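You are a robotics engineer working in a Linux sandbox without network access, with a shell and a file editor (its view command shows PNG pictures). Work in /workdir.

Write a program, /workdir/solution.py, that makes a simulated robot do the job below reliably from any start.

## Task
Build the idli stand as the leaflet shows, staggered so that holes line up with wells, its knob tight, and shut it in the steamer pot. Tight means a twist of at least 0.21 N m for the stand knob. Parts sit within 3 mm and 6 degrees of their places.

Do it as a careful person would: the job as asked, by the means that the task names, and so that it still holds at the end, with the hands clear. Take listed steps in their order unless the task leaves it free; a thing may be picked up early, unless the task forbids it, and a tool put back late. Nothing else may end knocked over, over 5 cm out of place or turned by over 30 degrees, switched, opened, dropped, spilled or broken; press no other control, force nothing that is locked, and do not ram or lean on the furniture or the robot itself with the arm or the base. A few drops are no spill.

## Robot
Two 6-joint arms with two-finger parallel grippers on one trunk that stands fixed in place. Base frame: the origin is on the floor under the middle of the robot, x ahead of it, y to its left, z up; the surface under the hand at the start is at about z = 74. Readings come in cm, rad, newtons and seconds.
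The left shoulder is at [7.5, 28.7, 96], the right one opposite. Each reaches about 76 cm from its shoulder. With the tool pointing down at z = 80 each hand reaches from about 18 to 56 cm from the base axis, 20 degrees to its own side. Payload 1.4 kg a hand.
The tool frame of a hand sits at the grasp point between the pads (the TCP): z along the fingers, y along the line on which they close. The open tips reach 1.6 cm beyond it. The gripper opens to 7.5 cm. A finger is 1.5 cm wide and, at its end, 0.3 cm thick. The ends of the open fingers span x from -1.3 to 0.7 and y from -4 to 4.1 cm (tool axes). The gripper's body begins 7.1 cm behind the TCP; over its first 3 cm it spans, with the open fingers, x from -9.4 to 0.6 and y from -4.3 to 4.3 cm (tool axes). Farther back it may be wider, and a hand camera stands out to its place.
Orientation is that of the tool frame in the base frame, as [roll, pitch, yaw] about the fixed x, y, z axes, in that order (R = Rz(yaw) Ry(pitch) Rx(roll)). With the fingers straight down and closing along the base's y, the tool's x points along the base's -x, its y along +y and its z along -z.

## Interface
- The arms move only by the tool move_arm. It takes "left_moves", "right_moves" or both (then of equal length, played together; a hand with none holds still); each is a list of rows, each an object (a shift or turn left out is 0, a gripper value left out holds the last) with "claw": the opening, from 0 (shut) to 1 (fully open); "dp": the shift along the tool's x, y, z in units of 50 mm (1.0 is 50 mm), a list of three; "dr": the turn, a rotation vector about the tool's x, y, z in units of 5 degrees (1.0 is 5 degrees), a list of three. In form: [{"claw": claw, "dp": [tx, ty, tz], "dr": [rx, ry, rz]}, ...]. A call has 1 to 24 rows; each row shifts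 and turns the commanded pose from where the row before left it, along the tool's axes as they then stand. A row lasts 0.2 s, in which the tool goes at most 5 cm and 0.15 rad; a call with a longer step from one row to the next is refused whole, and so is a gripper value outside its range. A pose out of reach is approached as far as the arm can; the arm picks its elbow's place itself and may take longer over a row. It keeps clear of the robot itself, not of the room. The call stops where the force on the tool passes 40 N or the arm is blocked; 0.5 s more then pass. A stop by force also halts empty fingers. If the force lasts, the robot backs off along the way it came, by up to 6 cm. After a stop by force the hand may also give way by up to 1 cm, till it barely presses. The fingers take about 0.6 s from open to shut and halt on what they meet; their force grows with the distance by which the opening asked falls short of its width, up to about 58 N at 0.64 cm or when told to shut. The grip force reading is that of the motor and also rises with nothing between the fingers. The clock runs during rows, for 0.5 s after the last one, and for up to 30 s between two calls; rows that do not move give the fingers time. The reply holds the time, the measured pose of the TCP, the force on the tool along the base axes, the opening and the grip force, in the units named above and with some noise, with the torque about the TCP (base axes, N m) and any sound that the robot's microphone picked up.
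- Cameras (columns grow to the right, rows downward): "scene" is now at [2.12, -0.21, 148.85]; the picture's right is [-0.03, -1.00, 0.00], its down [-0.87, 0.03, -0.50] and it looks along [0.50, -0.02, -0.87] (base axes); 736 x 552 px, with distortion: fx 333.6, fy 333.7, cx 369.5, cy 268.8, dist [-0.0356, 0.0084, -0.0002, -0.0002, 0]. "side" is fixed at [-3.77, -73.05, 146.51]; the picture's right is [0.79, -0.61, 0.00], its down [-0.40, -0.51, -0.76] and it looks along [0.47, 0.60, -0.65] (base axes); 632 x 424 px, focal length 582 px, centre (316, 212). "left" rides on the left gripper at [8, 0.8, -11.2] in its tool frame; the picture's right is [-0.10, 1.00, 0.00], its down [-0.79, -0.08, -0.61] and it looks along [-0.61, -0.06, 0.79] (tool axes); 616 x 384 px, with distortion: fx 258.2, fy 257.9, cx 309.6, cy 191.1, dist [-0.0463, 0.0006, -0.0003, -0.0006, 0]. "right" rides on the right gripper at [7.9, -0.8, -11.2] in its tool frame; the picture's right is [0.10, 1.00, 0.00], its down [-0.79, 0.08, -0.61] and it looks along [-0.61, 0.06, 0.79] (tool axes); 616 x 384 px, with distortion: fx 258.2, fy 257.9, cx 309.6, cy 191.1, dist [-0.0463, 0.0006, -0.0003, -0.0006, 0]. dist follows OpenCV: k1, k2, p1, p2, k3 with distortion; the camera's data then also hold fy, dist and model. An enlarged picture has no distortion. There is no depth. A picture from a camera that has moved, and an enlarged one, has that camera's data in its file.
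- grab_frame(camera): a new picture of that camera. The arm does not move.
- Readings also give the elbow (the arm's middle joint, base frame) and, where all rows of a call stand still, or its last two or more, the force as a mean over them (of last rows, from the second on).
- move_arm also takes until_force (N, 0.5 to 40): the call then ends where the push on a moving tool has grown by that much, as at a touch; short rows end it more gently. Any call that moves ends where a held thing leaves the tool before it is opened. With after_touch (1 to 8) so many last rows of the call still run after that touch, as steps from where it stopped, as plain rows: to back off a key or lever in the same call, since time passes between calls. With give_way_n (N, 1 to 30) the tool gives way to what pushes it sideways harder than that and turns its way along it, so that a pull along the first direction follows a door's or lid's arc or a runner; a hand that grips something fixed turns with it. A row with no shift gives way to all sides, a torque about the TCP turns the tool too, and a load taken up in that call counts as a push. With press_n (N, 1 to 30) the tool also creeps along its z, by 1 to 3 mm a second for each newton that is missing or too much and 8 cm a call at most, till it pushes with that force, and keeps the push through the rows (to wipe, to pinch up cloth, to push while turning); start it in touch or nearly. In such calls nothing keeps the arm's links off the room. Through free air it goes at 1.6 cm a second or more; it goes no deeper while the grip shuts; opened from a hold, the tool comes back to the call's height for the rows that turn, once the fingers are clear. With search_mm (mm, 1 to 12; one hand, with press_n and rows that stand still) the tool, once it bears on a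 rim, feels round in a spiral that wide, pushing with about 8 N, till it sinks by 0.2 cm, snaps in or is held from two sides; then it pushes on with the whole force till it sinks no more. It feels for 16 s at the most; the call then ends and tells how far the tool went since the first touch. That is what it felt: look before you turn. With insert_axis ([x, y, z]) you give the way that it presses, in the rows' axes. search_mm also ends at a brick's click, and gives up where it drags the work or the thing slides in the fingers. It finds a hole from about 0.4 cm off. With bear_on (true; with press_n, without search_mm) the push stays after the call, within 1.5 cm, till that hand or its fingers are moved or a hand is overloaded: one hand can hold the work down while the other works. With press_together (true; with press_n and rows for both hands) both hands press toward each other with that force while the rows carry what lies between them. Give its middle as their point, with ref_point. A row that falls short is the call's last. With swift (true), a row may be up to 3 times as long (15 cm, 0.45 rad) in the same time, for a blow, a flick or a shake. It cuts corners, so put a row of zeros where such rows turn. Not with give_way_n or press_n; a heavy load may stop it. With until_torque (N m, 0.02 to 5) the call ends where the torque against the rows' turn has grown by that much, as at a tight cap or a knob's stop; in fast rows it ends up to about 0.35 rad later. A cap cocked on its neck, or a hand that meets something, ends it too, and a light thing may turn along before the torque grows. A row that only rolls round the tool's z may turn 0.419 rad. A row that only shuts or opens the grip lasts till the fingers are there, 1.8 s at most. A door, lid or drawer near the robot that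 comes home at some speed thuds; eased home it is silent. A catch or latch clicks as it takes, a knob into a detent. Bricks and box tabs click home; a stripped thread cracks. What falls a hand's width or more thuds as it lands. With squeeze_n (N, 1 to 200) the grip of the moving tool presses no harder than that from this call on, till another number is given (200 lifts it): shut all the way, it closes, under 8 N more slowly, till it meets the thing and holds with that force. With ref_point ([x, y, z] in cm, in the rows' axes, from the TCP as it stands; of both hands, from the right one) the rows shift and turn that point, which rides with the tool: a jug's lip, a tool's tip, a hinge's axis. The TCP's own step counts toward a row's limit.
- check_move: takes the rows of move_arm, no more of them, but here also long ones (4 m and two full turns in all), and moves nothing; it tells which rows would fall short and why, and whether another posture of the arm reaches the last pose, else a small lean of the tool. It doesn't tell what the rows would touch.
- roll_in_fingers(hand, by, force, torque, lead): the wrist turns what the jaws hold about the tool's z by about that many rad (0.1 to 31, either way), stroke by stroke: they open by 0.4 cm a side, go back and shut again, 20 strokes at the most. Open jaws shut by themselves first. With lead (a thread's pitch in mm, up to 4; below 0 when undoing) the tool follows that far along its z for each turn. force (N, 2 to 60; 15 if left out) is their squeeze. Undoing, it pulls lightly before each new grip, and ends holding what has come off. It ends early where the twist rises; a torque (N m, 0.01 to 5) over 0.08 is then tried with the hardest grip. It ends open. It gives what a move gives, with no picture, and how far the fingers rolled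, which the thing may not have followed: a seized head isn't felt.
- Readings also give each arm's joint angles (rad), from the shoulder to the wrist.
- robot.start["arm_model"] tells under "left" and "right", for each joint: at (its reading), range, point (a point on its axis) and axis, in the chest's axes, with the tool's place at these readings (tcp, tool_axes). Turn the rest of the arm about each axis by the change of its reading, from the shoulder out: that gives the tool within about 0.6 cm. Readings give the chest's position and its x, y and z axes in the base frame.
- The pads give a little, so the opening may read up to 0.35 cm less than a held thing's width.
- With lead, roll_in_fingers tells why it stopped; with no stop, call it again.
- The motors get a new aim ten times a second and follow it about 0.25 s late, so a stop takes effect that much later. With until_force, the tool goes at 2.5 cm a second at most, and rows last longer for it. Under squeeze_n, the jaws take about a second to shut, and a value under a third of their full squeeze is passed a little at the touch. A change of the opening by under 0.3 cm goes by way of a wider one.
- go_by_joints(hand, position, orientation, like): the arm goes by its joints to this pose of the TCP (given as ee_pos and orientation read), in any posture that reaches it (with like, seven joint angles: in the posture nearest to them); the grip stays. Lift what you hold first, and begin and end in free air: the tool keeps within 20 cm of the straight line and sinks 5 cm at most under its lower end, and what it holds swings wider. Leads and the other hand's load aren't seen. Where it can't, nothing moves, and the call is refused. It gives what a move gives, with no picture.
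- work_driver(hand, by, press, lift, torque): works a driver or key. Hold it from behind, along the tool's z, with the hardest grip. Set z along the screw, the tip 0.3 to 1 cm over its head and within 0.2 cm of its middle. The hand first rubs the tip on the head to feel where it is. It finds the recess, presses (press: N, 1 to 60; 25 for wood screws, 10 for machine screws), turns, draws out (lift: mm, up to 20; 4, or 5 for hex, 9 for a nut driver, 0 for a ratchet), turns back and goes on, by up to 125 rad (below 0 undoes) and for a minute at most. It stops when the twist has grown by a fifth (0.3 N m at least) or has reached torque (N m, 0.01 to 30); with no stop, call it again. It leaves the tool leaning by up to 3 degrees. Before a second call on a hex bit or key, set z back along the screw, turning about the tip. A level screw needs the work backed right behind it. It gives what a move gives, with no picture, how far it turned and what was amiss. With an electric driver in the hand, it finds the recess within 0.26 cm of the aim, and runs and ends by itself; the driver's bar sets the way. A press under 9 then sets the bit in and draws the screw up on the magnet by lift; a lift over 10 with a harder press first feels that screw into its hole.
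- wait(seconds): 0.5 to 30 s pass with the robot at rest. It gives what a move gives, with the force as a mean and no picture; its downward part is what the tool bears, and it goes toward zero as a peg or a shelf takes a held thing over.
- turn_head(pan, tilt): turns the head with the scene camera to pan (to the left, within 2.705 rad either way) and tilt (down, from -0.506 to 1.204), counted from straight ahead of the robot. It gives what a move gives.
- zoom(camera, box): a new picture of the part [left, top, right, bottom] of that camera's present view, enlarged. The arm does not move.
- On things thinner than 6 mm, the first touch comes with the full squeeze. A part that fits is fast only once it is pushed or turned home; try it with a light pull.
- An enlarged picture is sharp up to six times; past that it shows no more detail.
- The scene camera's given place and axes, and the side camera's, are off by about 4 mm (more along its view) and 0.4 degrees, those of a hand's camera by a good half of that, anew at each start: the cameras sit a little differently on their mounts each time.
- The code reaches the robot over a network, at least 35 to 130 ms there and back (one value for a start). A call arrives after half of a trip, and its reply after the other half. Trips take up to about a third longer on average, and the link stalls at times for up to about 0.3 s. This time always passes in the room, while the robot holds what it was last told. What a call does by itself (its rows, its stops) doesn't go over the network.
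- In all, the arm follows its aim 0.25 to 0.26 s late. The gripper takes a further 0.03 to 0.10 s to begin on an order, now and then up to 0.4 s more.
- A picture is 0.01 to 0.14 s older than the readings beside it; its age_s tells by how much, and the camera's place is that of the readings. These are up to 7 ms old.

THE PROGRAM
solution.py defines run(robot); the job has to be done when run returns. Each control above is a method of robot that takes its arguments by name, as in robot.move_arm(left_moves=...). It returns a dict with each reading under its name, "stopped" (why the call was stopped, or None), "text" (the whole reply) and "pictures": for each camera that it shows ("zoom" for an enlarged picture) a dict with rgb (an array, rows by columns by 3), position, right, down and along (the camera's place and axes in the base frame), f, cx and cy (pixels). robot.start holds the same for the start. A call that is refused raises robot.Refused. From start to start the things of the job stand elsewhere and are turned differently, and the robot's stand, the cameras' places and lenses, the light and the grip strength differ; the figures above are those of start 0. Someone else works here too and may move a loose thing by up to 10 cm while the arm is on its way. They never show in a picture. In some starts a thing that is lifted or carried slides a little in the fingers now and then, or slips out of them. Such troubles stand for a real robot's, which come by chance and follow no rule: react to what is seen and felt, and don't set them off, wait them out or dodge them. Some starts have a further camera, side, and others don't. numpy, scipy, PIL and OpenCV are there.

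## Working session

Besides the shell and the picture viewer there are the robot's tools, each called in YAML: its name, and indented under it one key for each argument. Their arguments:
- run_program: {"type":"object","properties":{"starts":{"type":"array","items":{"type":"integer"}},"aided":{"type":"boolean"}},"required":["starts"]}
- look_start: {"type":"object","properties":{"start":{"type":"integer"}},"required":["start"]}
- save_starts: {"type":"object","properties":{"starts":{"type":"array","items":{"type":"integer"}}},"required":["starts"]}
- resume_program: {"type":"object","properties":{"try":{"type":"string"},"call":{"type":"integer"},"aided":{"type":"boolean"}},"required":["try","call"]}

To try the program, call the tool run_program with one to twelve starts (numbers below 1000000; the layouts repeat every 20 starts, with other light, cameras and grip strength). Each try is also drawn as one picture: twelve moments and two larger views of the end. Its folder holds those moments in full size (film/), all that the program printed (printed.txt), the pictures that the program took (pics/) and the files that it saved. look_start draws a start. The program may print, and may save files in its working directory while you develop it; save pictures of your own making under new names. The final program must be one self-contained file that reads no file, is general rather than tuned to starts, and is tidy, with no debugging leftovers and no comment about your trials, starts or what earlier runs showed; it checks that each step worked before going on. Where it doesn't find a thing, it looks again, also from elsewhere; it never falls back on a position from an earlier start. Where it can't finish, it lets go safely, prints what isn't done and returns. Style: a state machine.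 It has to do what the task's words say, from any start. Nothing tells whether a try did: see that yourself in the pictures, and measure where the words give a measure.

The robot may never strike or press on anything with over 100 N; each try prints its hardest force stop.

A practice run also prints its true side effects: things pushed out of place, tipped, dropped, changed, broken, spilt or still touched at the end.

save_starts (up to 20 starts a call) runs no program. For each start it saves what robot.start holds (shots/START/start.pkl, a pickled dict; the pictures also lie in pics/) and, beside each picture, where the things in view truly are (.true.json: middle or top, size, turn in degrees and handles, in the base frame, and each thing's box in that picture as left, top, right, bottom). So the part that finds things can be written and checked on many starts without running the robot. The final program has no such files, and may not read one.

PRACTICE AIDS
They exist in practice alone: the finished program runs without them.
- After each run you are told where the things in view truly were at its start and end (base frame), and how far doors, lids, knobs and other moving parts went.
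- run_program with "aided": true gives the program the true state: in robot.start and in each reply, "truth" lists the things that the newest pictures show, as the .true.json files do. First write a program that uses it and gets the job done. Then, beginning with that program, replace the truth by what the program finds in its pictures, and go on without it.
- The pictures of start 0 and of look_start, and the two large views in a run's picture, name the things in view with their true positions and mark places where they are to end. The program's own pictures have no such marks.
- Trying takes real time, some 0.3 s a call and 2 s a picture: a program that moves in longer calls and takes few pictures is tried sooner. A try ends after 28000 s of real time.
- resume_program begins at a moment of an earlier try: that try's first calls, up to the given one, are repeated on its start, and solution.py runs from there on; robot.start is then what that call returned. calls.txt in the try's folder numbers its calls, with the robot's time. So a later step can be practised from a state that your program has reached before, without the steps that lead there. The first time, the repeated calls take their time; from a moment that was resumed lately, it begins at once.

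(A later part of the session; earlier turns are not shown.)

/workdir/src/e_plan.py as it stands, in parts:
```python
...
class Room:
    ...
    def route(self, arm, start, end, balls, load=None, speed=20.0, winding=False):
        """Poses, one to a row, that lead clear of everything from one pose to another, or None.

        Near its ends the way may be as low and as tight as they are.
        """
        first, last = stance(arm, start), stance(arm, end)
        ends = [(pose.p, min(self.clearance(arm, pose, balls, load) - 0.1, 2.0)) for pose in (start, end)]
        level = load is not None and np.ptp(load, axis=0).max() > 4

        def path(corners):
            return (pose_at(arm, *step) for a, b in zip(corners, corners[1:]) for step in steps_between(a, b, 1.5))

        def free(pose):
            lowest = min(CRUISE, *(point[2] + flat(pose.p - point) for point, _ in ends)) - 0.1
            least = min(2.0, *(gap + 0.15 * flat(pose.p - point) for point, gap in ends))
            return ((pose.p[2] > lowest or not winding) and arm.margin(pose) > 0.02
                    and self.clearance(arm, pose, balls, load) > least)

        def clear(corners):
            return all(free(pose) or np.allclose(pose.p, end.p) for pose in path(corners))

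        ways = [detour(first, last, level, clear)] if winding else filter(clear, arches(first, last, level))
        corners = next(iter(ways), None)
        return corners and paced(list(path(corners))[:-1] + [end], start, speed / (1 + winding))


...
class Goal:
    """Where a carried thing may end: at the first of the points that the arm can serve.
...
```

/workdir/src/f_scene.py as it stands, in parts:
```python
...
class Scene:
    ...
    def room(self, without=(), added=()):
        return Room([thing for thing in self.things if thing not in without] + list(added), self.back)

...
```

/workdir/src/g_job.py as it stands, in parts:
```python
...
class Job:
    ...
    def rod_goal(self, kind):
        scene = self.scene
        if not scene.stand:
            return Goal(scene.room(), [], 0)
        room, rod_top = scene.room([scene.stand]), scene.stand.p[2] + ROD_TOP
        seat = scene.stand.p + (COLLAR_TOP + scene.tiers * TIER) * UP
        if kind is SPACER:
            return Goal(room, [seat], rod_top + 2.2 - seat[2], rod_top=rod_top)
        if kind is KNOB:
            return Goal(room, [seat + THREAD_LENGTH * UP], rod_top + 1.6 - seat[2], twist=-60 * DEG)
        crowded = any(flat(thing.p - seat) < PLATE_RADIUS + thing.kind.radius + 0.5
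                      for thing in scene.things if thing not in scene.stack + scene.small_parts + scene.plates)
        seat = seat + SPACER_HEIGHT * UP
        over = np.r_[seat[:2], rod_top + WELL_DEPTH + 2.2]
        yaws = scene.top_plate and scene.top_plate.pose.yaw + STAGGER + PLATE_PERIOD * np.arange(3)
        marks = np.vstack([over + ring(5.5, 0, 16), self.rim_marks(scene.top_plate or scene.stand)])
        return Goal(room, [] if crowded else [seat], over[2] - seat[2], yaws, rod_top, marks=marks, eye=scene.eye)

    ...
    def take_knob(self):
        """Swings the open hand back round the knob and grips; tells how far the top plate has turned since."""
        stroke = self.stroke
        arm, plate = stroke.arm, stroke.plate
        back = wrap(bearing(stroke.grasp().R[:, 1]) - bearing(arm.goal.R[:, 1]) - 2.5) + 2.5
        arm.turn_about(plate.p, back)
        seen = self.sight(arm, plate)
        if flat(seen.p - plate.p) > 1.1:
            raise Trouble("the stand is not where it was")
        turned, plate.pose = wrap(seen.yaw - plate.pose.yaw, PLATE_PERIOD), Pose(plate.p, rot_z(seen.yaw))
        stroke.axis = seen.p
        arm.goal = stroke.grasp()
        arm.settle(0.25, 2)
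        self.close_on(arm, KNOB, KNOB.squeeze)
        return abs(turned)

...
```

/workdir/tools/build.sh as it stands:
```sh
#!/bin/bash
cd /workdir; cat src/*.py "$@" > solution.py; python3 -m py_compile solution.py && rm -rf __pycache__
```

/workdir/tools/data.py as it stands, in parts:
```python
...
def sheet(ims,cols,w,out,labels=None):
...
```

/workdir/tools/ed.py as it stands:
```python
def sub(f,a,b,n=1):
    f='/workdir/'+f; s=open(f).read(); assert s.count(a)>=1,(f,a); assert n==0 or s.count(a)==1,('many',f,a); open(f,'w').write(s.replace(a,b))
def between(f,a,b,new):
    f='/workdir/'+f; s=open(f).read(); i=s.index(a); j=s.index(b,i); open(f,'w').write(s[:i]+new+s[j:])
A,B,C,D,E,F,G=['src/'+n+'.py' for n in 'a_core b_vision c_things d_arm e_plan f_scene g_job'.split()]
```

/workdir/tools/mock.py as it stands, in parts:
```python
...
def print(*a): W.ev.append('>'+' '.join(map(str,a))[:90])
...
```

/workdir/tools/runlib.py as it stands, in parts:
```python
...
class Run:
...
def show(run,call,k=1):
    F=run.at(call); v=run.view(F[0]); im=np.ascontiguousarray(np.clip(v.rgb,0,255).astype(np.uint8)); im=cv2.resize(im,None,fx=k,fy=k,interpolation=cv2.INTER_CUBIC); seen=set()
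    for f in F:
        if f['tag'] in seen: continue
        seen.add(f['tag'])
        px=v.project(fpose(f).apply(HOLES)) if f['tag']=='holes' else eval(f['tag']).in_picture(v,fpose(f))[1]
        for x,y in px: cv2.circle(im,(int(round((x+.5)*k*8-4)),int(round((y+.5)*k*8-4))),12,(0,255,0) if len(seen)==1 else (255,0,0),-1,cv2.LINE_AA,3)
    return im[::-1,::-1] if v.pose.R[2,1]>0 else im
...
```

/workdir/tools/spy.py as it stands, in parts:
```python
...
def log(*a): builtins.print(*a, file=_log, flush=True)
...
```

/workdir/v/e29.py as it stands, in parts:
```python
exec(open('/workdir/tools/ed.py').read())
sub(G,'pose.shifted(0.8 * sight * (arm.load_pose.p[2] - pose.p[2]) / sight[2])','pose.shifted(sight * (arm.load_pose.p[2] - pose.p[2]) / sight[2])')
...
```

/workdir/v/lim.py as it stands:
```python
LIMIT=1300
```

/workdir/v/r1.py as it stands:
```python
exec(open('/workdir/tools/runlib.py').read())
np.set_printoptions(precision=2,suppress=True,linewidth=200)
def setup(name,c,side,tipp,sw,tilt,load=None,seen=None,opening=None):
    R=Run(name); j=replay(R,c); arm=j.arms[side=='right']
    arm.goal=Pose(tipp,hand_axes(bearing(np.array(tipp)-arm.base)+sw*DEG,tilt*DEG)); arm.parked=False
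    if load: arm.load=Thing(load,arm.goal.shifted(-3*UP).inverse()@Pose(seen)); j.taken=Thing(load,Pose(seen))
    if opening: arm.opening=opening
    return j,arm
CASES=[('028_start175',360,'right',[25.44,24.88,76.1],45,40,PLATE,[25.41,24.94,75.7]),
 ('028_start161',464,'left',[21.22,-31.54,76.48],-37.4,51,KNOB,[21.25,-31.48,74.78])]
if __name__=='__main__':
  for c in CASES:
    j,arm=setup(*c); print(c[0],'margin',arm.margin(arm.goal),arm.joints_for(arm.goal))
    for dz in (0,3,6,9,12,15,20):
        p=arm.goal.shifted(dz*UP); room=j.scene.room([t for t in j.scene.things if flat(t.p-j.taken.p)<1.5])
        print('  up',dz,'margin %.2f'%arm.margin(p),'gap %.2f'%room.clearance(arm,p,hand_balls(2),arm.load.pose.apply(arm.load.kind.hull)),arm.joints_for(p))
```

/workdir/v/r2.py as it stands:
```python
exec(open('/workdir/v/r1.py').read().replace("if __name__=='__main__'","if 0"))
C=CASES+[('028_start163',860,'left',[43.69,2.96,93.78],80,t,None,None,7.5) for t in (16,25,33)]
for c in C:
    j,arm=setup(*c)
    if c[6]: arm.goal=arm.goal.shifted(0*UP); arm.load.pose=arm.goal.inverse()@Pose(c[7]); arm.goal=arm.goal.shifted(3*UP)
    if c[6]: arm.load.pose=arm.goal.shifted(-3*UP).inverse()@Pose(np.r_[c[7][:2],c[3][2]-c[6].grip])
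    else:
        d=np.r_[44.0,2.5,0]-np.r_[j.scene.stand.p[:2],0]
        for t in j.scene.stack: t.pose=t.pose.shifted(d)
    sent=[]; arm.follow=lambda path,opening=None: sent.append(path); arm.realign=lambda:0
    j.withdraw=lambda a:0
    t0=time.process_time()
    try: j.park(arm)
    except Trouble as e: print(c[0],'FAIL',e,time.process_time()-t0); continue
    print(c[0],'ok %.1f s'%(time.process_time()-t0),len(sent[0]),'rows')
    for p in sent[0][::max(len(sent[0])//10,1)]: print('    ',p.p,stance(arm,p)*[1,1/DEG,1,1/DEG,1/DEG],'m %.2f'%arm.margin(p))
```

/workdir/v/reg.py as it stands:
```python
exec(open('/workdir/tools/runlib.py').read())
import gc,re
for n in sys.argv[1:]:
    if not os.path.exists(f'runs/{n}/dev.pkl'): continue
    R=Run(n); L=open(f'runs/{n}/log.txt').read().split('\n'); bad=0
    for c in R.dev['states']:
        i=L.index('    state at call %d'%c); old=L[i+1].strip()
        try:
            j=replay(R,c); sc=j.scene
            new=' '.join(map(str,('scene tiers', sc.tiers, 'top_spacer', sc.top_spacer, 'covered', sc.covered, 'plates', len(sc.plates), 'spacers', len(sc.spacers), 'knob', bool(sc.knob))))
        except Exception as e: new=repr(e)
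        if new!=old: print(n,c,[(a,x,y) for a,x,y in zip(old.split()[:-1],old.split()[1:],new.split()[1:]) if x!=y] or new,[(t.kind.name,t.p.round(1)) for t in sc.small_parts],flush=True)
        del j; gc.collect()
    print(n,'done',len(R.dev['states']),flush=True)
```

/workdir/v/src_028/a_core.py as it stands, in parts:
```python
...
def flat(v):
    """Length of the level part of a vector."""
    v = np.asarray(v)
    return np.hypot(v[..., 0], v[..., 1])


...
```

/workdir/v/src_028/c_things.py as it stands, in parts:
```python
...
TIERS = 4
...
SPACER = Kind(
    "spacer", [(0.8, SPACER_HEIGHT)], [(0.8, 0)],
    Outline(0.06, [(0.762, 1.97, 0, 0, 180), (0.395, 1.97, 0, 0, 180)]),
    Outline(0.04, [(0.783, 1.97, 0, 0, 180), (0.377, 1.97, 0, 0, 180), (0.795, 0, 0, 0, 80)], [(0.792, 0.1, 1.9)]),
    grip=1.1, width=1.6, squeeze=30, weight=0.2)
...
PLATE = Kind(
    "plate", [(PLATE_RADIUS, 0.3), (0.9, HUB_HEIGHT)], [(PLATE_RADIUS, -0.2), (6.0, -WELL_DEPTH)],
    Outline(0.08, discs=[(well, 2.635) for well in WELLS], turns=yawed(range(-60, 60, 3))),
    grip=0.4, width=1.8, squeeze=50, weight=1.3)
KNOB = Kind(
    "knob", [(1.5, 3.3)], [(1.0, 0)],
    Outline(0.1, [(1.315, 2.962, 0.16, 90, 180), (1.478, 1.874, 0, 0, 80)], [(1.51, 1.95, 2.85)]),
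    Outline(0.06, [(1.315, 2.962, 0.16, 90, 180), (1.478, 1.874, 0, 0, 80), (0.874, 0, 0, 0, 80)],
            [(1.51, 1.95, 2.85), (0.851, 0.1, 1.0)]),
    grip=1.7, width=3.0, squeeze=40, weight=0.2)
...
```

```bash
cd /workdir && python3 - <<'EOF'
exec(open('/workdir/tools/ed.py').read())
sub(E,'''        level = load is not None and np.ptp(load, axis=0).max() > 4

''','''        level = load is not None and np.ptp(load, axis=0).max() > 4
        margin = min(arm.margin(start) - 0.005, 0.02)

''')
sub(E,'arm.margin(pose) > 0.02\n','arm.margin(pose) > margin\n')
sub(G,'''        if not scene.stand:
            return Goal(scene.room(), [], 0)
        room, rod_top''','''        if not scene.stand or kind is not (PLATE if scene.top_spacer else SPACER if scene.tiers < TIERS else KNOB):
            return Goal(scene.room(), [], 0)
        room, rod_top''')
EOF
tools/build.sh v/lim.py tools/spy.py; sed -i 's/80,t,None,None,7.5) for t in (16,25,33)/s,t,None,None,7.5) for s,t in ((83,16),(86,6),(84,33))/; s/for p in sent\[0\]\[::max(len(sent\[0\])\/\/10,1)\]/for p in sent[0][:3]/' v/r2.py; python3 v/r2.py;  cut -c1-130 v/reg1.txt | tail -n +21
```

```text
028_start175 ok 0.5 s 72 rows
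     [25.68 24.38 79.68] [57.84 70.11 79.68 45.07 40.  ] m 0.65
     [26.06 23.58 80.63] [57.22 69.48 80.63 45.19 40.  ] m 0.69
     [26.42 22.76 81.57] [56.59 68.85 81.57 45.32 40.  ] m 0.73
028_start161 ok 0.5 s 79 rows
     [ 21.34 -30.99  80.05] [ 62.9  -75.89  80.05 -36.62  50.74] m 0.57
     [ 21.52 -30.1   80.98] [ 62.08 -75.52  80.98 -35.36  50.32] m 0.64
     [ 21.69 -29.21  81.91] [ 61.26 -75.16  81.91 -34.1   49.9 ] m 0.71
028_start163 ok 0.1 s 33 rows
     [43.96  3.71 93.84] [ 46.18 -34.68  93.84  82.08  16.04] m 0.02
     [44.39  5.   93.95] [ 45.83 -33.05  93.95  80.49  16.11] m 0.05
     [44.96  6.91 94.11] [ 45.3  -30.63  94.11  78.14  16.21] m 0.08
028_start163 ok 0.1 s 23 rows
     [43.25  3.27 94.1 ] [ 45.86 -35.63  94.1   86.     7.83] m -0.01
     [42.51  3.81 94.65] [ 44.94 -35.63  94.65  86.    10.95] m 0.01
     [41.24  4.72 95.58] [ 43.38 -35.63  95.58  86.    16.25] m 0.03
028_start163 ok 0.1 s 33 rows
     [43.96  3.71 93.84] [ 46.18 -34.68  93.84  83.07  32.87] m 0.02
     [44.39  5.   93.95] [ 45.83 -33.05  93.95  81.47  32.64] m 0.06
     [44.96  6.91 94.11] [ 45.3  -30.63  94.11  79.09  32.3 ] m 0.12
028_start167 474 [('tiers', '2', '1'), ('top_spacer', 'False', 'True'), ('plates', '4', '3')] [('spacer', array([ 35.8, -29.6,  74
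028_start167 533 [('tiers', '2', '1'), ('top_spacer', 'False', 'True'), ('plates', '4', '3')] [('spacer', array([ 35.8, -29.6,  74
028_start167 560 [('tiers', '2', '1'), ('top_spacer', 'False', 'True'), ('plates', '4', '3')] [('spacer', array([ 35.8, -29.6,  74
028_start167 594 [('tiers', '2', '1'), ('top_spacer', 'False', 'True'), ('plates', '4', '3')] [('spacer', array([ 35.8, -29.6,  74
028_start167 done 18
028_start163 69 [('plates', '5', '4')] [('spacer', array([ 36.2, -22. ,  74.2])), ('spacer', array([59.8,  2.5, 74.2])), ('spacer'
```

```bash
cd /workdir && grep -n "doesn't go" -B62 runs/028_start165/log.txt | grep -v 'fit ?\|settle\|bear' | cut -c1-190 | head -70; cut -c1-130 v/reg1.txt | tail -n +26
```

```text
533-    lined [ 0.03 -0.08  3.22]
534-    slide 414 [56.99  1.15 92.45] lag [-0.04  0.02 -0.4  -0.08  0.25 -0.04] F [-2.8  1.1 -0.7] T [0.05 0.07 0.05]
535-    slide 415 [56.89  1.07 91.31] lag [0.06 0.11 0.09 0.08 0.02 0.03] F [ 3.9 -1.4 -0.1] T [ 0.11  0.11 -0.01]
536-    slide 416 [57.32  1.04 90.72] lag [-0.37  0.14 -0.67  0.66  1.09 -0.02] F [ 1.1 -1.3  1.8] T [0.09 0.08 0.03]
537-    slip_on False [ 0.38 -0.15 -0.13]
539-    slide 417 [56.86  1.18 93.41] lag [ 0.09  0.    0.5  -0.17 -0.14  0.14] F [-0.2 -0.5 -1.7] T [ 0.01 -0.02 -0.01]
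540-      fit NEAR_RIM[PLATE] pic 418 moved [-0.01  0.01 -0.  ] lean 0.1 yaw -42 share 0.86
541-      fit PLATE.outline pic 418 moved [ 0.06  0.02 -0.  ] lean 0.2 yaw -102 share 0.75
542-      fit PLATE.outline pic 418 moved [ 0.06  0.02 -0.01] lean 0.2 yaw -102 share 0.75
543-    track True [56.73  1.18 92.86] yaw -102 lean 0.2 
544-    rod [56.61  1.35 90.3 ] off [ 0.  0. -0.] [ 58.55 -29.51  93.91 -23.67  48.07] 
545-    slide 419 [56.78  1.51 93.66] lag [ 0.1   0.07  0.25  0.02 -0.45  0.11] F [ 0.5 -0.6 -2.6] T [-0.05 -0.1   0.1 ]
546-      fit NEAR_RIM[PLATE] pic 420 moved [-0.  0. -0.] lean 0.1 yaw -42 share 0.92
547-      fit PLATE.outline pic 420 moved [-0.11 -0.17  0.08] lean 0.4 yaw -102 share 0.75
548-      fit PLATE.outline pic 420 moved [-0.11 -0.17  0.08] lean 0.4 yaw -102 share 0.75
549-    track True [56.53  1.34 93.19] yaw -102 lean 0.4 
550-    rod [56.61  1.35 90.3 ] off [ 0.  0. -0.] [ 58.28 -29.2   93.91 -24.2   48.08] 
551-    slide 421 [57.17  1.86 94.04] lag [-0.19 -0.11 -0.13  0.2   0.15 -0.11] F [-10.6   3.5  -4.5] T [-0.03 -0.07  0.02]
552-      fit NEAR_RIM[PLATE] pic 422 moved [0.08 0.2  0.  ] lean 0.1 yaw -42 share 0.50
553-      fit PLATE.outline pic 422 moved [-0.01  0.02 -0.01] lean 0.3 yaw -102 share 0.74
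554-      fit PLATE.outline pic 422 moved [-0.    0.02 -0.02] lean 0.3 yaw -102 share 0.74
555-    track True [56.93  1.72 93.56] yaw -102 lean 0.3 
556-    rod [56.61  1.35 90.3 ] off [ 0.  0. -0.] [ 58.3  -29.01  93.91 -24.28  48.1 ] 
557-    slide 423 [56.96  1.65 93.96] lag [ 0.04  0.07 -0.05  0.07  0.03 -0.02] F [-5.1  2.1 -2.7] T [-0.02 -0.09 -0.08]
558-      fit NEAR_RIM[PLATE] pic 424 moved [0.09 0.2  0.  ] lean 0.1 yaw -42 share 0.56
559-      fit PLATE.outline pic 424 moved [0.17 0.26 0.01] lean 0.2 yaw -102 share 0.75
560-      fit PLATE.outline pic 424 moved [0.18 0.26 0.01] lean 0.2 yaw -102 share 0.75
561-    track True [56.88  1.76 93.5 ] yaw -102 lean 0.2 
562-    rod [56.61  1.35 90.3 ] off [ 0.  0. -0.] [ 58.32 -29.02  93.91 -24.28  48.05] 
563-    slide 425 [56.89  1.46 93.94] lag [-0.07  0.01 -0.02  0.13  0.09 -0.14] F [-8.6  4.2 -4.1] T [0.01 0.06 0.08]
564-    lined [ 0.07 -0.01  3.17]
565-    slide 426 [56.84  1.53 92.23] lag [-0.02 -0.06 -0.26  0.12  0.3   0.03] F [-7.4  3.3 -2.9] T [0.03 0.   0.01]
566-    slide 427 [56.83  1.49 91.43] lag [-0.01 -0.02 -0.11 -0.02 -0.   -0.09] F [-2.7  2.4 -0.2] T [ 0.09  0.11 -0.04]
567-    slide 428 [57.34  1.39 90.77] lag [-0.51  0.08 -0.8   0.75  1.2  -0.08] F [ 5.1 -2.3  1.2] T [0.1  0.06 0.08]
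568-    slip_on False [ 0.52 -0.08  0.  ]
570-    slide 429 [56.74  1.52 93.58] lag [ 0.08 -0.05  0.34 -0.08 -0.35  0.31] F [ 2.6 -1.  -2.3] T [-0.03 -0.01  0.03]
571-      fit NEAR_RIM[PLATE] pic 430 moved [0.09 0.2  0.  ] lean 0.1 yaw -42 share 0.59
572-      fit PLATE.outline pic 430 moved [-0.02 -0.05 -0.09] lean 0.4 yaw -102 share 0.77
573-      fit PLATE.outline pic 430 moved [-0.02 -0.05 -0.09] lean 0.4 yaw -102 share 0.76
574-    track True [56.64  1.58 93.02] yaw -102 lean 0.4 
575-    rod [56.61  1.35 90.3 ] off [ 0.  0. -0.] [ 58.3  -29.32  93.91 -24.16  47.98] 
576-    slide 431 [56.56  1.17 93.97] lag [-0.11  0.04 -0.06 -0.03  0.08  0.12] F [ 5.3 -1.5  0.2] T [-0.03  0.02 -0.05]
577-      fit NEAR_RIM[PLATE] pic 432 moved [-0.01  0.   -0.  ] lean 0.1 yaw -42 share 0.88
578-      fit PLATE.outline pic 432 moved [0.03 0.03 0.  ] lean 0.1 yaw -102 share 0.76
579-      fit PLATE.outline pic 432 moved [0.03 0.03 0.01] lean 0.1 yaw -102 share 0.77
580-    track True [56.49  1.27 93.42] yaw -102 lean 0.1 
581-    rod [56.61  1.35 90.3 ] off [ 0.  0. -0.] [ 58.09 -29.72  93.91 -24.    48.  ] 
582-    slide 433 [56.51  1.2  93.9 ] lag [-0.09 -0.02  0.01  0.12  0.15 -0.13] F [ 3.3 -0.9 -1. ] T [ 0.04  0.07 -0.09]
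583-      fit NEAR_RIM[PLATE] pic 434 moved [-0.01  0.   -0.  ] lean 0.1 yaw -42 share 0.88
584-      fit PLATE.outline pic 434 moved [-0.01  0.02  0.04] lean 0.2 yaw -102 share 0.74
585-      fit PLATE.outline pic 434 moved [-0.02  0.02  0.05] lean 0.2 yaw -102 share 0.75
586-    track True [56.43  1.31 93.39] yaw -102 lean 0.2 
587-    rod [56.61  1.35 90.3 ] off [ 0.  0. -0.] [ 58.08 -29.77  93.91 -23.78  48.08] 
588-    lined [0.08 0.03 3.09]
589-    slide 435 [56.41  1.13 92.14] lag [ 0.02  0.04 -0.12 -0.17  0.18  0.04] F [-10.3   4.5  -3.5] T [-0.06 -0.04  0.05]
590-    slide 436 [56.47  1.21 91.59] lag [-0.04 -0.04 -0.23  0.12  0.17 -0.18] F [ 1.2 -0.6  0.5] T [0.08 0.08 0.01]
591-    slide 437 [56.72  1.14 90.65] lag [-0.3   0.02 -0.63  0.3   0.83 -0.18] F [ 8.2 -3.3  1.7] T [0.02 0.14 0.04]
592-    slip_on False [ 0.3  -0.03 -0.17]
594-    slide 438 [56.31  1.25 93.63] lag [ 0.12 -0.08  0.28 -0.17 -0.12 -0.17] F [-0.2  1.1 -3.2] T [-0.01 -0.06  0.03]
595:== recover call 438 t 428 real 948 cpu 48 the plate doesn't go onto the rod
028_start163 69 [('plates', '5', '4')] [('spacer', array([ 36.2, -22. ,  74.2])), ('spacer', array([59.8,  2.5, 74.2])), ('spacer'
028_start163 181 [('top_spacer', 'False', 'True'), ('plates', '4', '3')] [('spacer', array([ 36.2, -22. ,  74.2])), ('spacer', arr
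```

```bash
cd /workdir && sed -n 588,750p runs/028_start163/log.txt | grep -v 'fit \|settle\|bear\|release\|grip' | cut -c1-170; cat v/p4.py
```

```text
    state at call 814
    scene tiers 4 top_spacer False covered False plates 0 spacers 0 knob False
       plate [47.69  3.95 87.45] yaw 58 lean 0.2
       knob [47.67  3.87 89.25] yaw 0 lean 0.0
== pick call 825 t 708 real 1787 cpu 98
    knob [47.67  3.87 89.25] left [ 49.54 -32.06  90.95   0.    70.98] -> draw_near
    sight knob [47.78  3.93 89.21] off [ 0.1   0.06 -0.04] 
    slide 829 [47.95  3.74 91.79] lag [ 0.12  0.02  0.12 -0.1  -0.06  0.09] F [-0.7 -0.9  2.4] T [0.03 0.07 0.05]
    slide 830 [48.05  3.82 90.75] lag [ 0.02 -0.07  0.16 -0.04 -0.1   0.08] F [ 0.  -1.2  1.8] T [0.06 0.06 0.03]
== draw_near call 831 t 722 real 1800 cpu 98
    slide 833 [46.03  2.77 90.78] lag [-0.74 -0.87 -0.04 -0.36  0.6  -2.31] F [-1.   1.4  0.3] T [-0.12 -0.08  0.05]
    slide 836 [45.3   2.19 93.72] lag [-0.02 -0.29  0.19 -0.15  0.08 -0.33] F [ 2.1 -2.  -1.7] T [-0.02 -0.01  0.09]
== look call 836 t 728 real 1823 cpu 98
    state at call 837
    scene tiers 4 top_spacer False covered False plates 0 spacers 0 knob False
       stand [45.89  3.17 74.  ] yaw 0 lean 0.0
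       plate [45.91  3.17 87.46] yaw 57 lean 0.2
       knob [45.9   3.11 89.26] yaw 0 lean 0.0
== pick call 848 t 733 real 1848 cpu 100
    knob [45.9   3.11 89.26] left [ 48.46 -33.95  90.96   0.    70.99] -> draw_near
    sight knob [45.99  3.15 89.2 ] off [ 0.09  0.03 -0.06] 
    slide 852 [46.12  3.   91.91] lag [ 0.16 -0.03 -0.01  0.21  0.    0.11] F [-1.8  0.5 -2.5] T [ 0.   -0.11  0.02]
    slide 853 [46.3   3.03 90.95] lag [-0.03 -0.06 -0.05 -0.13  0.11  0.06] F [ 0.8 -0.5  2. ] T [0.08 0.06 0.01]
== draw_near call 854 t 748 real 1868 cpu 101
    slide 856 [44.11  2.67 90.97] lag [-0.76 -0.81 -0.07 -0.13  0.49 -2.03] F [ 4.  -1.1  0. ] T [-0.09  0.    0.05]
    slide 859 [43.35  1.92 93.79] lag [-0.   -0.05  0.11 -0.08  0.23 -0.4 ] F [ 0.3  0.3 -3. ] T [ 0.01 -0.1   0.  ]
== look call 859 t 754 real 1894 cpu 101
    state at call 860
    scene tiers 4 top_spacer False covered False plates 0 spacers 0 knob False
       stand [44.03  3.26 74.  ] yaw 0 lean 0.0
       plate [44.06  3.26 87.46] yaw 58 lean 0.2
       knob [44.05  3.2  89.24] yaw 0 lean 0.0
== reach_knob call 870 t 759 real 1914 cpu 102
    sight plate [43.59  3.24 88.05] off [-0.48 -0.02  0.6 ] 
    slide 874 [43.57  3.41 90.94] lag [-0.06  0.05  0.12 -0.2  -0.48  0.11] F [ 4.3 -2.8  1.9] T [ 0.01  0.1  -0.02]
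    turn 80 875 [43.54  3.01 91.01] lag [ 0.02 -0.02  0.04 -0.17 -0.33  0.33] F [-5.1  4.7 -3.3] T [-0.03  0.01 -0.02]
    sight plate [43.94  3.03 87.55] off [ 0.11 -0.22 -0.21] 
== screw call 879 t 777 real 1940 cpu 103
    turn -160 880 [44.08  3.6  90.66] lag [-0.13 -0.04  0.19  0.48 -0.01 -0.72] F [-4.2  3.3  1.1] T [0.03 0.17 0.11]
    turn 160 882 [43.38  3.01 90.77] lag [ 0.22 -0.02  0.07 -0.1  -0.4  -0.13] F [-8.4  6.7 -4.1] T [-0.09  0.05 -0.05]
    sight plate [43.92  3.   87.5 ] off [ 0.09 -0.25 -0.26] 
== screw call 885 t 791 real 1976 cpu 103
    turn -160 886 [44.24  3.56 90.66] lag [-0.3   0.01  0.13 -0.21  0.02 -0.45] F [-7.6  5.4 -0.7] T [-0.05  0.04  0.08]
    turn 160 888 [43.68  2.83 90.7 ] lag [-0.08  0.17  0.09 -0.02  0.22  0.37] F [-2.7  2.8 -2.3] T [-0.02 -0.01 -0.03]
    sight plate [43.97  2.95 87.52] off [ 0.15 -0.3  -0.24] 
== screw call 890 t 804 real 2009 cpu 103
    turn -160 891 [44.11  3.33 90.63] lag [-0.17  0.23  0.18  0.28 -0.16 -0.31] F [-8.8  6.9  0.2] T [-0.06  0.16  0.1 ]
    turn 160 893 [43.77  2.79 90.76] lag [-0.16  0.21  0.06  0.13  0.14  0.15] F [ 2.1 -0.2 -0.2] T [ 0.03  0.   -0.04]
    sight plate [44.09  2.97 87.5 ] off [ 0.27 -0.28 -0.25] 
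== screw call 895 t 818 real 2045 cpu 103
    turn -160 896 [44.13  3.32 90.72] lag [-0.18  0.22  0.08  0.48  0.12 -0.29] F [-6.6  3.3  0. ] T [-0.02  0.25  0.06]
    turn 160 898 [43.78  2.91 90.78] lag [-0.16  0.11  0.03 -0.1   0.15  0.22] F [-7.7  7.2 -2.9] T [ 0.   -0.05 -0.02]
    sight plate [44.11  2.93 87.52] off [ 0.29 -0.32 -0.24] 
== screw call 900 t 832 real 2083 cpu 103
    turn -160 901 [44.21  3.37 90.82] lag [-0.27  0.17 -0.    0.47  0.24 -0.6 ] F [ 1.1 -1.7  2.1] T [0.04 0.22 0.04]
    turn 160 903 [43.76  2.92 90.8 ] lag [-0.14  0.1   0.02 -0.19  0.07 -0.04] F [-3.9  3.5 -1.4] T [-0.04  0.   -0.04]
    sight plate [44.13  2.88 87.51] off [ 0.3  -0.37 -0.24] 
== screw call 907 t 848 real 2120 cpu 104
    turn -160 908 [44.26  3.54 90.81] lag [-0.33 -0.02  0.    0.5   0.29 -0.62] F [-8.1  5.8  0.3] T [-0.02  0.2   0.09]
    turn 160 910 [43.71  2.96 90.69] lag [-0.08  0.06  0.13 -0.02  0.14  0.24] F [-6.5  5.1 -3.1] T [-0.08 -0.01 -0.03]
    sight plate [44.11  2.78 87.5 ] off [ 0.28 -0.47 -0.25] 
== screw call 914 t 864 real 2156 cpu 104
    turn -160 915 [44.3   3.53 90.6 ] lag [-0.38  0.    0.21  0.39  0.34 -0.73] F [-4.3  2.7  0.3] T [0.04 0.06 0.06]
    turn 160 917 [43.57  2.9  90.76] lag [0.08 0.12 0.05 0.06 0.06 0.18] F [-5.3  4.2 -2.5] T [-0.02 -0.04 -0.04]
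    sight plate [44.1   2.72 87.53] off [ 0.27 -0.53 -0.23] 
== screw call 921 t 880 real 2195 cpu 104
    turn -160 922 [44.36  3.42 90.78] lag [-0.46  0.11  0.05  0.23  0.29 -0.7 ] F [ 2.8 -1.1  4.2] T [0.07 0.23 0.08]
    turn 160 924 [43.8   2.95 90.84] lag [-0.14  0.07 -0.01 -0.17 -0.33 -0.07] F [-4.   4.5 -2.2] T [-0.02 -0.03 -0.05]
    sight plate [44.1   2.7  87.52] off [ 0.28 -0.55 -0.23] 
== screw call 928 t 896 real 2230 cpu 104
    turn -160 929 [44.28  3.47 90.65] lag [-0.38  0.06  0.17  0.58  0.19 -0.49] F [-5.5  3.  -0.3] T [-0.08  0.15  0.1 ]
    turn 160 931 [43.63  2.97 90.74] lag [ 0.03  0.04  0.07 -0.03  0.23 -0.03] F [-6.4  5.9 -2.9] T [-0.09  0.02 -0.06]
    sight plate [44.16  2.68 87.53] off [ 0.33 -0.57 -0.23] 
== screw call 935 t 911 real 2275 cpu 105
    turn -160 936 [44.34  3.31 90.61] lag [-0.44  0.21  0.22  0.12  0.04 -0.39] F [-2.4  2.   0.5] T [-0.12  0.13  0.08]
    turn 160 938 [43.65  2.91 90.84] lag [ 0.01  0.12 -0.01 -0.06 -0.05  0.07] F [-8.7  7.2 -4.1] T [-0.08  0.03 -0.08]
    sight plate [44.22  2.66 87.5 ] off [ 0.39 -0.59 -0.26] 
== screw call 942 t 927 real 2316 cpu 105
    turn -160 943 [44.38  3.38 90.52] lag [-0.48  0.12  0.27  0.33  0.49 -0.64] F [-2.6  1.8  1.9] T [0.   0.21 0.1 ]
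    turn 160 945 [43.71  2.99 90.83] lag [-0.04  0.05 -0.03 -0.17 -0.33  0.22] F [-10.    8.1  -4.3] T [-0.01 -0.04 -0.03]
    sight plate [44.26  2.6  87.55] off [ 0.44 -0.65 -0.2 ] 
== screw call 949 t 942 real 2355 cpu 105
    turn -160 950 [44.35  3.27 90.63] lag [-0.47  0.23  0.22  0.54  0.63 -0.19] F [ 6.7 -3.8  4.3] T [-0.1   0.25  0.03]
    turn 160 952 [43.74  3.01 90.9 ] lag [-0.06  0.03 -0.04 -0.25 -0.01  0.33] F [-2.   1.8 -0.8] T [-0.06  0.02 -0.04]
    sight plate [44.21  2.54 87.51] off [ 0.39 -0.71 -0.25] 
== screw call 956 t 958 real 2397 cpu 105
    turn -160 957 [44.32  3.28 90.61] lag [-0.45  0.22  0.19  0.92  0.39 -0.59] F [0.  0.2 3.8] T [0.11 0.13 0.11]
    turn 160 959 [43.7   2.98 90.79] lag [-0.01  0.05  0.01 -0.25 -0.25  0.22] F [-4.7  3.6 -1.2] T [-0.02 -0.01 -0.03]
    sight plate [44.13  2.16 87.47] off [ 0.3  -1.09 -0.29] 
== recover call 960 t 969 real 2423 cpu 105 the stand is not where it was
import re,glob,numpy as np
np.set_printoptions(precision=2,suppress=True,linewidth=200)
for f in sorted(glob.glob('runs/02[6-9]*/log.txt')):
    L=open(f).read().split('\n'); cur=None; rows=[]; 
    for l in L:
        if l.startswith('== '):
            st=l.split()[1]
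            if st=='reach_knob': rows.append([]); 
            cur=st
        m=re.match(r'    sight plate \[(.*?)\] off \[(.*?)\]',l)
        if m and cur in('reach_knob','screw','tighten'): rows[-1].append(np.array(m.group(2).split(),float))
        m=re.match(r'    turn (-\d\d+) ',l)
        if m and cur=='screw': ang=m.group(1)
    for r in rows:
        if len(r)>2:
            r=np.array(r); d=np.hypot(r[2:,0],r[2:,1])
            print(f.split('/')[1],ang,'first',r[0],'second',r[1],'n',len(d),'off',' '.join('%.1f'%x for x in d))
```

```bash
cd /workdir && sed -n 455,660p runs/028_start165/log.txt | grep '== \|lined\|slip_on\|   rod\|track\|^       \|->' | cut -c1-150 | awk '!/track|rod/ || NR%1==0' | head -90; grep -i "stand" runs/028_start165/printed.txt | head; ls runs/028_start165
```

```text
== pick call 381 t 372 real 811 cpu 42
    plate [54.09 18.12 75.36] left [ 49.56 -13.89  75.76  14.99  46.98] -> thread
== thread call 388 t 386 real 826 cpu 42
    track True [56.53  1.35 93.68] yaw -101 lean 0.8 
    rod [56.61  1.35 90.3 ] off [ 0.  0. -0.] [ 58.23 -29.54  93.91 -22.81  47.08] 
    lined [-0.04 -0.05  3.38]
    slip_on False [ 0.19 -0.1  -0.29]
    track True [56.51  1.27 92.85] yaw -102 lean 0.7 
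    rod [56.61  1.35 90.3 ] off [ 0.  0. -0.] [ 58.23 -29.56  93.91 -23.69  47.87] 
    track True [56.45  1.33 93.59] yaw -102 lean 0.5 
    rod [56.61  1.35 90.3 ] off [ 0.  0. -0.] [ 57.95 -29.4   93.91 -23.77  47.98] 
    track True [56.29  1.6  93.35] yaw -102 lean 0.3 
    rod [56.61  1.35 90.3 ] off [ 0.  0. -0.] [ 57.95 -29.17  93.91 -23.83  47.99] 
    track True [56.42  1.61 93.37] yaw -102 lean 0.1 
    rod [56.61  1.35 90.3 ] off [ 0.  0. -0.] [ 57.97 -29.15  93.91 -23.9   48.02] 
    lined [ 0.02 -0.02  3.07]
    slip_on False [ 0.25 -0.07 -0.07]
    track True [56.42  1.73 93.02] yaw -102 lean 0.7 
    rod [56.61  1.35 90.3 ] off [ 0.  0. -0.] [ 57.96 -29.17  93.91 -23.88  48.04] 
    track True [56.73  1.51 93.6 ] yaw -101 lean 0.3 
    rod [56.61  1.35 90.3 ] off [ 0.  0. -0.] [ 58.5  -29.45  93.91 -23.73  48.01] 
    track True [56.85  1.27 93.33] yaw -102 lean 0.1 
    rod [56.61  1.35 90.3 ] off [ 0.  0. -0.] [ 58.57 -29.68  93.91 -23.72  47.99] 
    track True [56.79  1.07 93.52] yaw -102 lean 0.1 
    rod [56.61  1.35 90.3 ] off [ 0.  0. -0.] [ 58.52 -29.71  93.91 -23.78  47.98] 
    lined [ 0.03 -0.08  3.22]
    slip_on False [ 0.38 -0.15 -0.13]
    track True [56.73  1.18 92.86] yaw -102 lean 0.2 
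    rod [56.61  1.35 90.3 ] off [ 0.  0. -0.] [ 58.55 -29.51  93.91 -23.67  48.07] 
    track True [56.53  1.34 93.19] yaw -102 lean 0.4 
    rod [56.61  1.35 90.3 ] off [ 0.  0. -0.] [ 58.28 -29.2   93.91 -24.2   48.08] 
    track True [56.93  1.72 93.56] yaw -102 lean 0.3 
    rod [56.61  1.35 90.3 ] off [ 0.  0. -0.] [ 58.3  -29.01  93.91 -24.28  48.1 ] 
    track True [56.88  1.76 93.5 ] yaw -102 lean 0.2 
    rod [56.61  1.35 90.3 ] off [ 0.  0. -0.] [ 58.32 -29.02  93.91 -24.28  48.05] 
    lined [ 0.07 -0.01  3.17]
    slip_on False [ 0.52 -0.08  0.  ]
    track True [56.64  1.58 93.02] yaw -102 lean 0.4 
    rod [56.61  1.35 90.3 ] off [ 0.  0. -0.] [ 58.3  -29.32  93.91 -24.16  47.98] 
    track True [56.49  1.27 93.42] yaw -102 lean 0.1 
    rod [56.61  1.35 90.3 ] off [ 0.  0. -0.] [ 58.09 -29.72  93.91 -24.    48.  ] 
    track True [56.43  1.31 93.39] yaw -102 lean 0.2 
    rod [56.61  1.35 90.3 ] off [ 0.  0. -0.] [ 58.08 -29.77  93.91 -23.78  48.08] 
    lined [0.08 0.03 3.09]
    slip_on False [ 0.3  -0.03 -0.17]
== recover call 438 t 428 real 948 cpu 48 the plate doesn't go onto the rod
== look call 438 t 428 real 948 cpu 48
       plate [56.66  1.35 84.14] yaw -42 lean 0.0
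== thread call 449 t 434 real 978 cpu 49
    track True [56.46  1.28 93.15] yaw -93 lean 0.0 
    rod [56.61  1.35 90.3 ] off [ 0.  0. -0.] [ 58.29 -29.59  94.02 -24.04  48.07] 
    track True [56.49  1.37 93.14] yaw -102 lean 0.6 
    rod [56.61  1.35 90.3 ] off [ 0.  0. -0.] [ 58.35 -29.39  94.02 -32.68  47.95] 
    lined [-0.09 -0.03  2.84]
    slip_on True [ 0.03 -0.01 -1.59]
== look call 463 t 454 real 1025 cpu 50
       plate [56.68  1.42 87.44] yaw 18 lean 0.0
== pick call 475 t 461 real 1056 cpu 52
    knob [49.88 -8.45 74.2 ] right [48.9  26.14 75.9  -0.   47.  ] -> thread
== thread call 482 t 476 real 1072 cpu 53
    track True [56.55  1.25 92.51] yaw 36 lean 0.1 
    rod [56.69  1.41 89.83] off [ 0.06 -0.01 -0.47] [59.46 31.77 94.13 30.04 46.63] 
    track True [56.7   1.33 92.51] yaw 36 lean 0.2 
    rod [56.7   1.39 89.86] off [ 0.07 -0.03 -0.44] [59.4  31.62 94.13 30.19 46.47] 
    lined [ 0.03 -0.01  2.66]
    slip_on True [-0.03 -0.16 -0.87]
The stand is built, its knob is tight and it is shut in the pot.
calls.txt
dev.pkl
film
film.png
log.txt
pics
printed.txt
solution.py
```

```bash
cd /workdir && cat > v/s2.py <<'EOF'
import re,glob,collections
for f in sorted(glob.glob('runs/02[6-9]*/log.txt')+glob.glob('runs/03*/log.txt')):
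    kind=None; out=[]; prev=''
    for l in open(f):
        if prev.startswith('== pick'): kind=l.split()[0]
        if l.startswith('== thread'): out.append(kind[0]+':')
        if l.startswith('    slip_on'): out[-1]+='+' if 'True' in l else '-'
        prev=l
    print(f.split('/')[1],' '.join(o for o in out if o[2:]!='+'),'(%d)'%len(out))
EOF
python3 v/s2.py; python3 - <<'EOF'
exec(open('/workdir/tools/ed.py').read())
sub(G,'if flat(seen.p - plate.p) > 1.1:','if flat(seen.p - plate.p) > 1.5:')
EOF
cut -c1-130 v/reg1.txt | tail -n +26
```

```text
026_start142 k:--+ (9)
026_start143 s:-+ (9)
026_start144  (9)
026_start148 p: s:-+ (7)
026_start150  (9)
026_start151  (9)
026_start152  (9)
026_start155  (9)
026_start156  (4)
026_start157  (9)
026_start159  (9)
026_start173 p: (10)
027_start143  (0)
027_start155  (0)
027_start157  (0)
028_start160  (9)
028_start161 s: s: s:-+ p: k: (12)
028_start163 s: s: (13)
028_start165 p:----+ p:----- (10)
028_start166  (9)
028_start167 s: s: s: s: s: s: p: s: s: (12)
028_start168  (9)
028_start169  (9)
028_start174 p: (10)
028_start175 s:-+ p: (8)
028_start176  (9)
028_start177  (6)
028_start163 69 [('plates', '5', '4')] [('spacer', array([ 36.2, -22. ,  74.2])), ('spacer', array([59.8,  2.5, 74.2])), ('spacer'
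028_start163 181 [('top_spacer', 'False', 'True'), ('plates', '4', '3')] [('spacer', array([ 36.2, -22. ,  74.2])), ('spacer', arr
028_start163 211 [('top_spacer', 'False', 'True'), ('plates', '4', '3')] [('spacer', array([ 36.2, -22. ,  74.2])), ('spacer', arr
028_start163 242 [('top_spacer', 'False', 'True'), ('plates', '4', '3')] [('spacer', array([ 36.2, -22. ,  74.2])), ('spacer', arr
028_start163 425 [('tiers', '2', '1'), ('top_spacer', 'False', 'True'), ('plates', '4', '3')] [('spacer', array([ 36.2, -22. ,  74
028_start163 491 [('plates', '3', '2')] [('spacer', array([ 38.1, -27. ,  74.2])), ('spacer', array([ 43.8, -25.1,  74.2])), ('kno
028_start163 522 [('top_spacer', 'False', 'True'), ('plates', '3', '2')] [('spacer', array([ 38.1, -27. ,  74.2])), ('knob', array
```

```bash
cd /workdir && grep -n "== thread\|lined\|slip_on\|^       plate\|^       stand\|sight plate\|track" runs/028_start165/log.txt | sed -n 18,62p | cut -c1-120; cat > v/s3.py <<'EOF'
exec(open('/workdir/tools/runlib.py').read())
R=Run('028_start165')
cs=sorted({f['call'] for f in R.fits if f['tag']=='PLATE.outline' and 388<f['call']<463 and f['reach']==1.1}); print(cs)
sheet([show(R,c) for c in (cs[0],cs[-1])],2,800,'v/a.png',[cs[0],cs[-1]])
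EOF
python3 v/s3.py
```

```text
97:    track True [56.67  1.26 93.57] yaw -39 lean 0.7 
103:    track True [56.56  0.79 93.29] yaw -42 lean 0.2 
109:    track True [56.89  1.2  93.37] yaw -41 lean 0.1 
115:    track True [56.89  1.25 93.44] yaw -41 lean 0.2 
118:    lined [-0.01 -0.05  2.89]
123:    slip_on True [-0.02 -0.01 -1.44]
131:       plate [56.69  1.37 77.55] yaw -42 lean 0.0
142:== thread call 168 t 172 real 345 cpu 20
148:    track True [56.86  1.18 92.56] yaw 13 lean 1.0 
154:    track True [56.93  1.27 92.57] yaw 13 lean 0.8 
160:    track True [56.71  1.34 92.43] yaw 13 lean 0.2 
166:    track True [56.69  1.12 92.42] yaw 13 lean 0.2 
169:    lined [-0.18  0.15  1.8 ]
174:    slip_on True [-0.03 -0.09 -1.4 ]
182:       plate [56.71  1.36 77.53] yaw -42 lean 0.0
187:    sight plate [35.57 35.73 75.1 ] off [-0.02 -0.09 -0.27] 
193:== thread call 211 t 210 real 422 cpu 24
199:    track True [56.73  1.32 93.71] yaw -101 lean 0.6 
205:    track True [56.76  1.08 93.2 ] yaw -102 lean 0.1 
211:    track True [56.69  1.19 93.45] yaw -102 lean 0.4 
217:    track True [56.52  1.42 93.29] yaw -102 lean 0.2 
219:    lined [-0.09  0.02  2.99]
224:    slip_on True [ 0.   -0.07 -1.45]
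232:       plate [56.67  1.41 80.88] yaw 18 lean 0.1
243:== thread call 248 t 250 real 496 cpu 28
249:    track True [56.75  1.39 92.71] yaw 25 lean 1.1 
251:    lined [-0.06 -0.08  2.44]
256:    slip_on True [ 0.    0.03 -1.45]
264:       plate [56.65  1.41 80.9 ] yaw 18 lean 0.1
269:    sight plate [53.71 36.11 75.09] off [ 0.09 -0.06 -0.36] 
275:== thread call 278 t 282 real 558 cpu 31
281:    track True [56.61  1.42 93.64] yaw -46 lean 0.5 
283:    lined [-0.01 -0.04  3.34]
287:    slip_on False [ 0.13 -0.1  -0.33]
293:    track True [56.61  1.47 93.41] yaw -42 lean 0.4 
299:    track True [56.49  1.39 93.53] yaw -42 lean 0.1 
305:    track True [56.5   1.58 93.4 ] yaw -42 lean 0.3 
311:    track True [56.44  1.76 93.62] yaw -42 lean 0.1 
313:    lined [-0.02  0.06  3.32]
317:    slip_on False [ 0.29 -0.21 -0.18]
323:    track True [56.36  1.75 92.92] yaw -42 lean 0.3 
329:    track True [56.83  1.62 93.79] yaw -41 lean 0.3 
335:    track True [56.78  1.16 93.36] yaw -42 lean 0.1 
337:    lined [-0.02 -0.05  3.06]
341:    slip_on False [ 0.02 -0.03 -0.28]
[391, 396, 398, 400, 402, 407, 409, 411, 413, 418, 420, 422, 424, 430, 432, 434, 453, 455]
```

View /workdir/v/a.png

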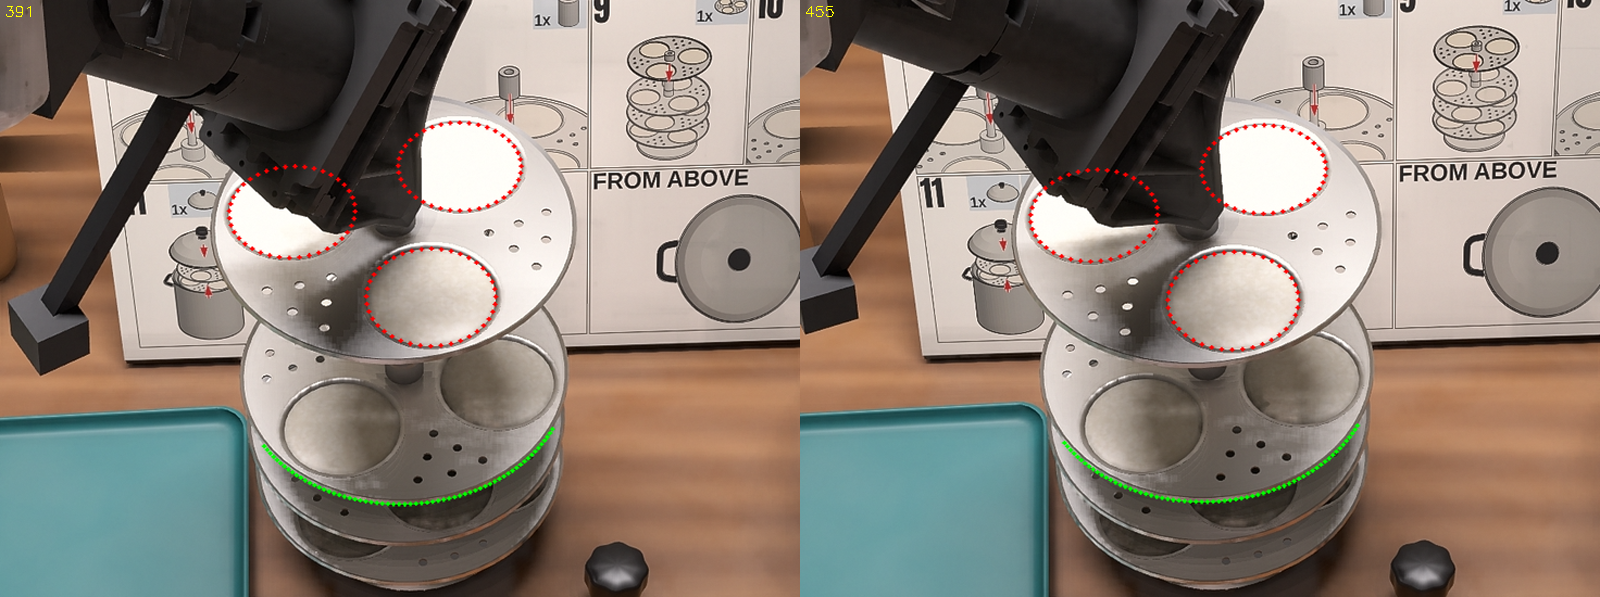

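```bash
cd /workdir && cat > v/s4.py <<'EOF'
import re,glob,numpy as np
np.set_printoptions(precision=2,suppress=True,linewidth=200)
ok={};bad={}
for f in sorted(glob.glob('runs/02[3-9]*/log.txt')+glob.glob('runs/03*/log.txt')):
    kind=None; prev=''; sl=[]
    for l in open(f):
        if prev.startswith('== pick'): kind=l.split()[0]
        m=re.match(r'    slide \d+ \[(.*?)\] lag \[(.*?)\]',l)
        if m: sl.append((np.array(m.group(1).split(),float),np.array(m.group(2).split(),float)))
        if l.startswith('    lined'): sl=[]
        m=re.match(r'    slip_on (\w+) \[(.*?)\]',l)
        if m and len(sl)>=3:
            o=np.array(m.group(2).split(),float)
            if m.group(1)=='True':
                if kind!='knob': first=o-(sl[3][0]-sl[2][0]); ok.setdefault(kind,[]).append(first[2])
            else: bad.setdefault(kind,[]).append('%s %.2f/%.2f%s'%(f.split('/')[1][9:],np.hypot(*o[:2]),o[2],'*'*(len(sl)>3)))
        prev=l
for k in ok: print(k,len(ok[k]),np.percentile(ok[k],[0,5,25,50,75,95,99,100]))
for k in bad: print(k,bad[k])
EOF
python3 v/s4.py; cut -c1-130 v/reg1.txt | tail -n +33
```

```text
spacer 175 [-20.25 -16.02  -0.8   -0.72  -0.63   0.9    0.99   1.09]
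plate 162 [-16.03 -15.86  -0.79  -0.71  -0.62   0.93   1.19   1.39]
plate ['104 0.24/-0.39*', '113 0.33/-0.37*', '113 0.47/-0.20*', '119 0.28/-0.17*', '119 0.51/-0.18*', '133 0.23/-0.35*', '121 0.48/-0.15', '121 0.34/-0.26', '125 0.31/-0.17', '125 0.25/-0.30', '125 0.45/-0.04', '165 0.16/-0.33', '165 0.36/-0.18', '165 0.04/-0.28', '165 0.40/-0.08', '165 0.21/-0.29', '165 0.26/-0.07', '165 0.41/-0.13', '165 0.53/0.00', '165 0.30/-0.17']
spacer ['112 0.56/0.15*', '115 0.50/0.07*', '133 0.31/-0.17*', '133 0.29/-0.37*', '133 0.64/-0.06*', '132 0.50/0.00', '136 0.05/-0.03', '138 0.55/0.03', '143 0.48/0.08', '148 0.22/-0.01', '161 0.41/-0.14', '175 0.50/0.11']
knob ['115 0.07/-0.39*', '119 0.37/-0.23*', '119 0.35/-0.19*', '142 0.26/-0.27', '142 0.46/-0.26']
028_start163 629 [('plates', '3', '2')] [('knob', array([37.1,  4. , 74.2]))]
028_start163 done 20
```

```bash
cd /workdir && pkill -f v/reg.py; tools/build.sh v/lim.py tools/spy.py && timeout 250 python3 tools/mock.py 1 15 3 8 2>&1 | tail -12; cp -r src v/src_029
```

```text
1  sim 735 cpu 19 stroke ('r', 180, 6) rspace t47 drop2.8 | rplate t47 drop1.5 | rspace t47 drop0.1 | rplate t47 drop0.1 | rspace t25 drop0.1 | lplate t40 drop0.1 | rspace t16 drop0.1 | rplate t40 drop0.1 | rknob t-14 drop-0.1 ASIDE[ 28. -16.] | rknob t25 drop0.7 | rstand t40 drop-0.0 | rlid t25 drop-0.0 | >The stand is built, its knob is tight and it is shut in the pot.
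15  sim 715 cpu 15 stroke ('r', 180, 6) rspace t47 drop2.8 | lplate t47 drop1.5 | rspace t33 drop1.6 | lplate t40 drop0.1 | lspace t47 drop0.1 | rplate t25 drop0.1 | rspace t47 drop0.1 | lplate t33 drop0.1 | lknob t47 drop0.7 | rstand t40 drop-0.0 | rlid t25 drop-0.0 | >The stand is built, its knob is tight and it is shut in the pot.
3  sim 757 cpu 12 stroke ('l', 180, 16) lspace t47 drop2.8 | lplate t47 drop1.5 | lspace t47 drop0.1 | lplate t40 drop0.1 | rspace t33 drop0.1 | lplate t33 drop0.1 | rlid t6 drop-0.1 ASIDE[ 50. -39.] | rspace t40 drop0.1 | lplate t33 drop0.1 | lknob t47 drop0.7 | lstand t25 drop-0.0 ASIDE[41.  3.] | rstand t53 drop-0.0 | rlid t55 drop-0.0 | >The stand is built, its knob is tight and it is shut in the pot.
8  sim 711 cpu 14 stroke ('r', 180, 6) rspace t47 drop2.8 | lplate t47 drop1.5 | lspace t51 drop0.1 | lplate t40 drop0.1 | lspace t40 drop0.1 | rplate t16 drop0.1 | rspace t33 drop0.1 | lplate t33 drop0.1 | lknob t47 drop0.7 | rstand t33 drop-0.0 | rlid t25 drop-0.0 | >The stand is built, its knob is tight and it is shut in the pot.
```

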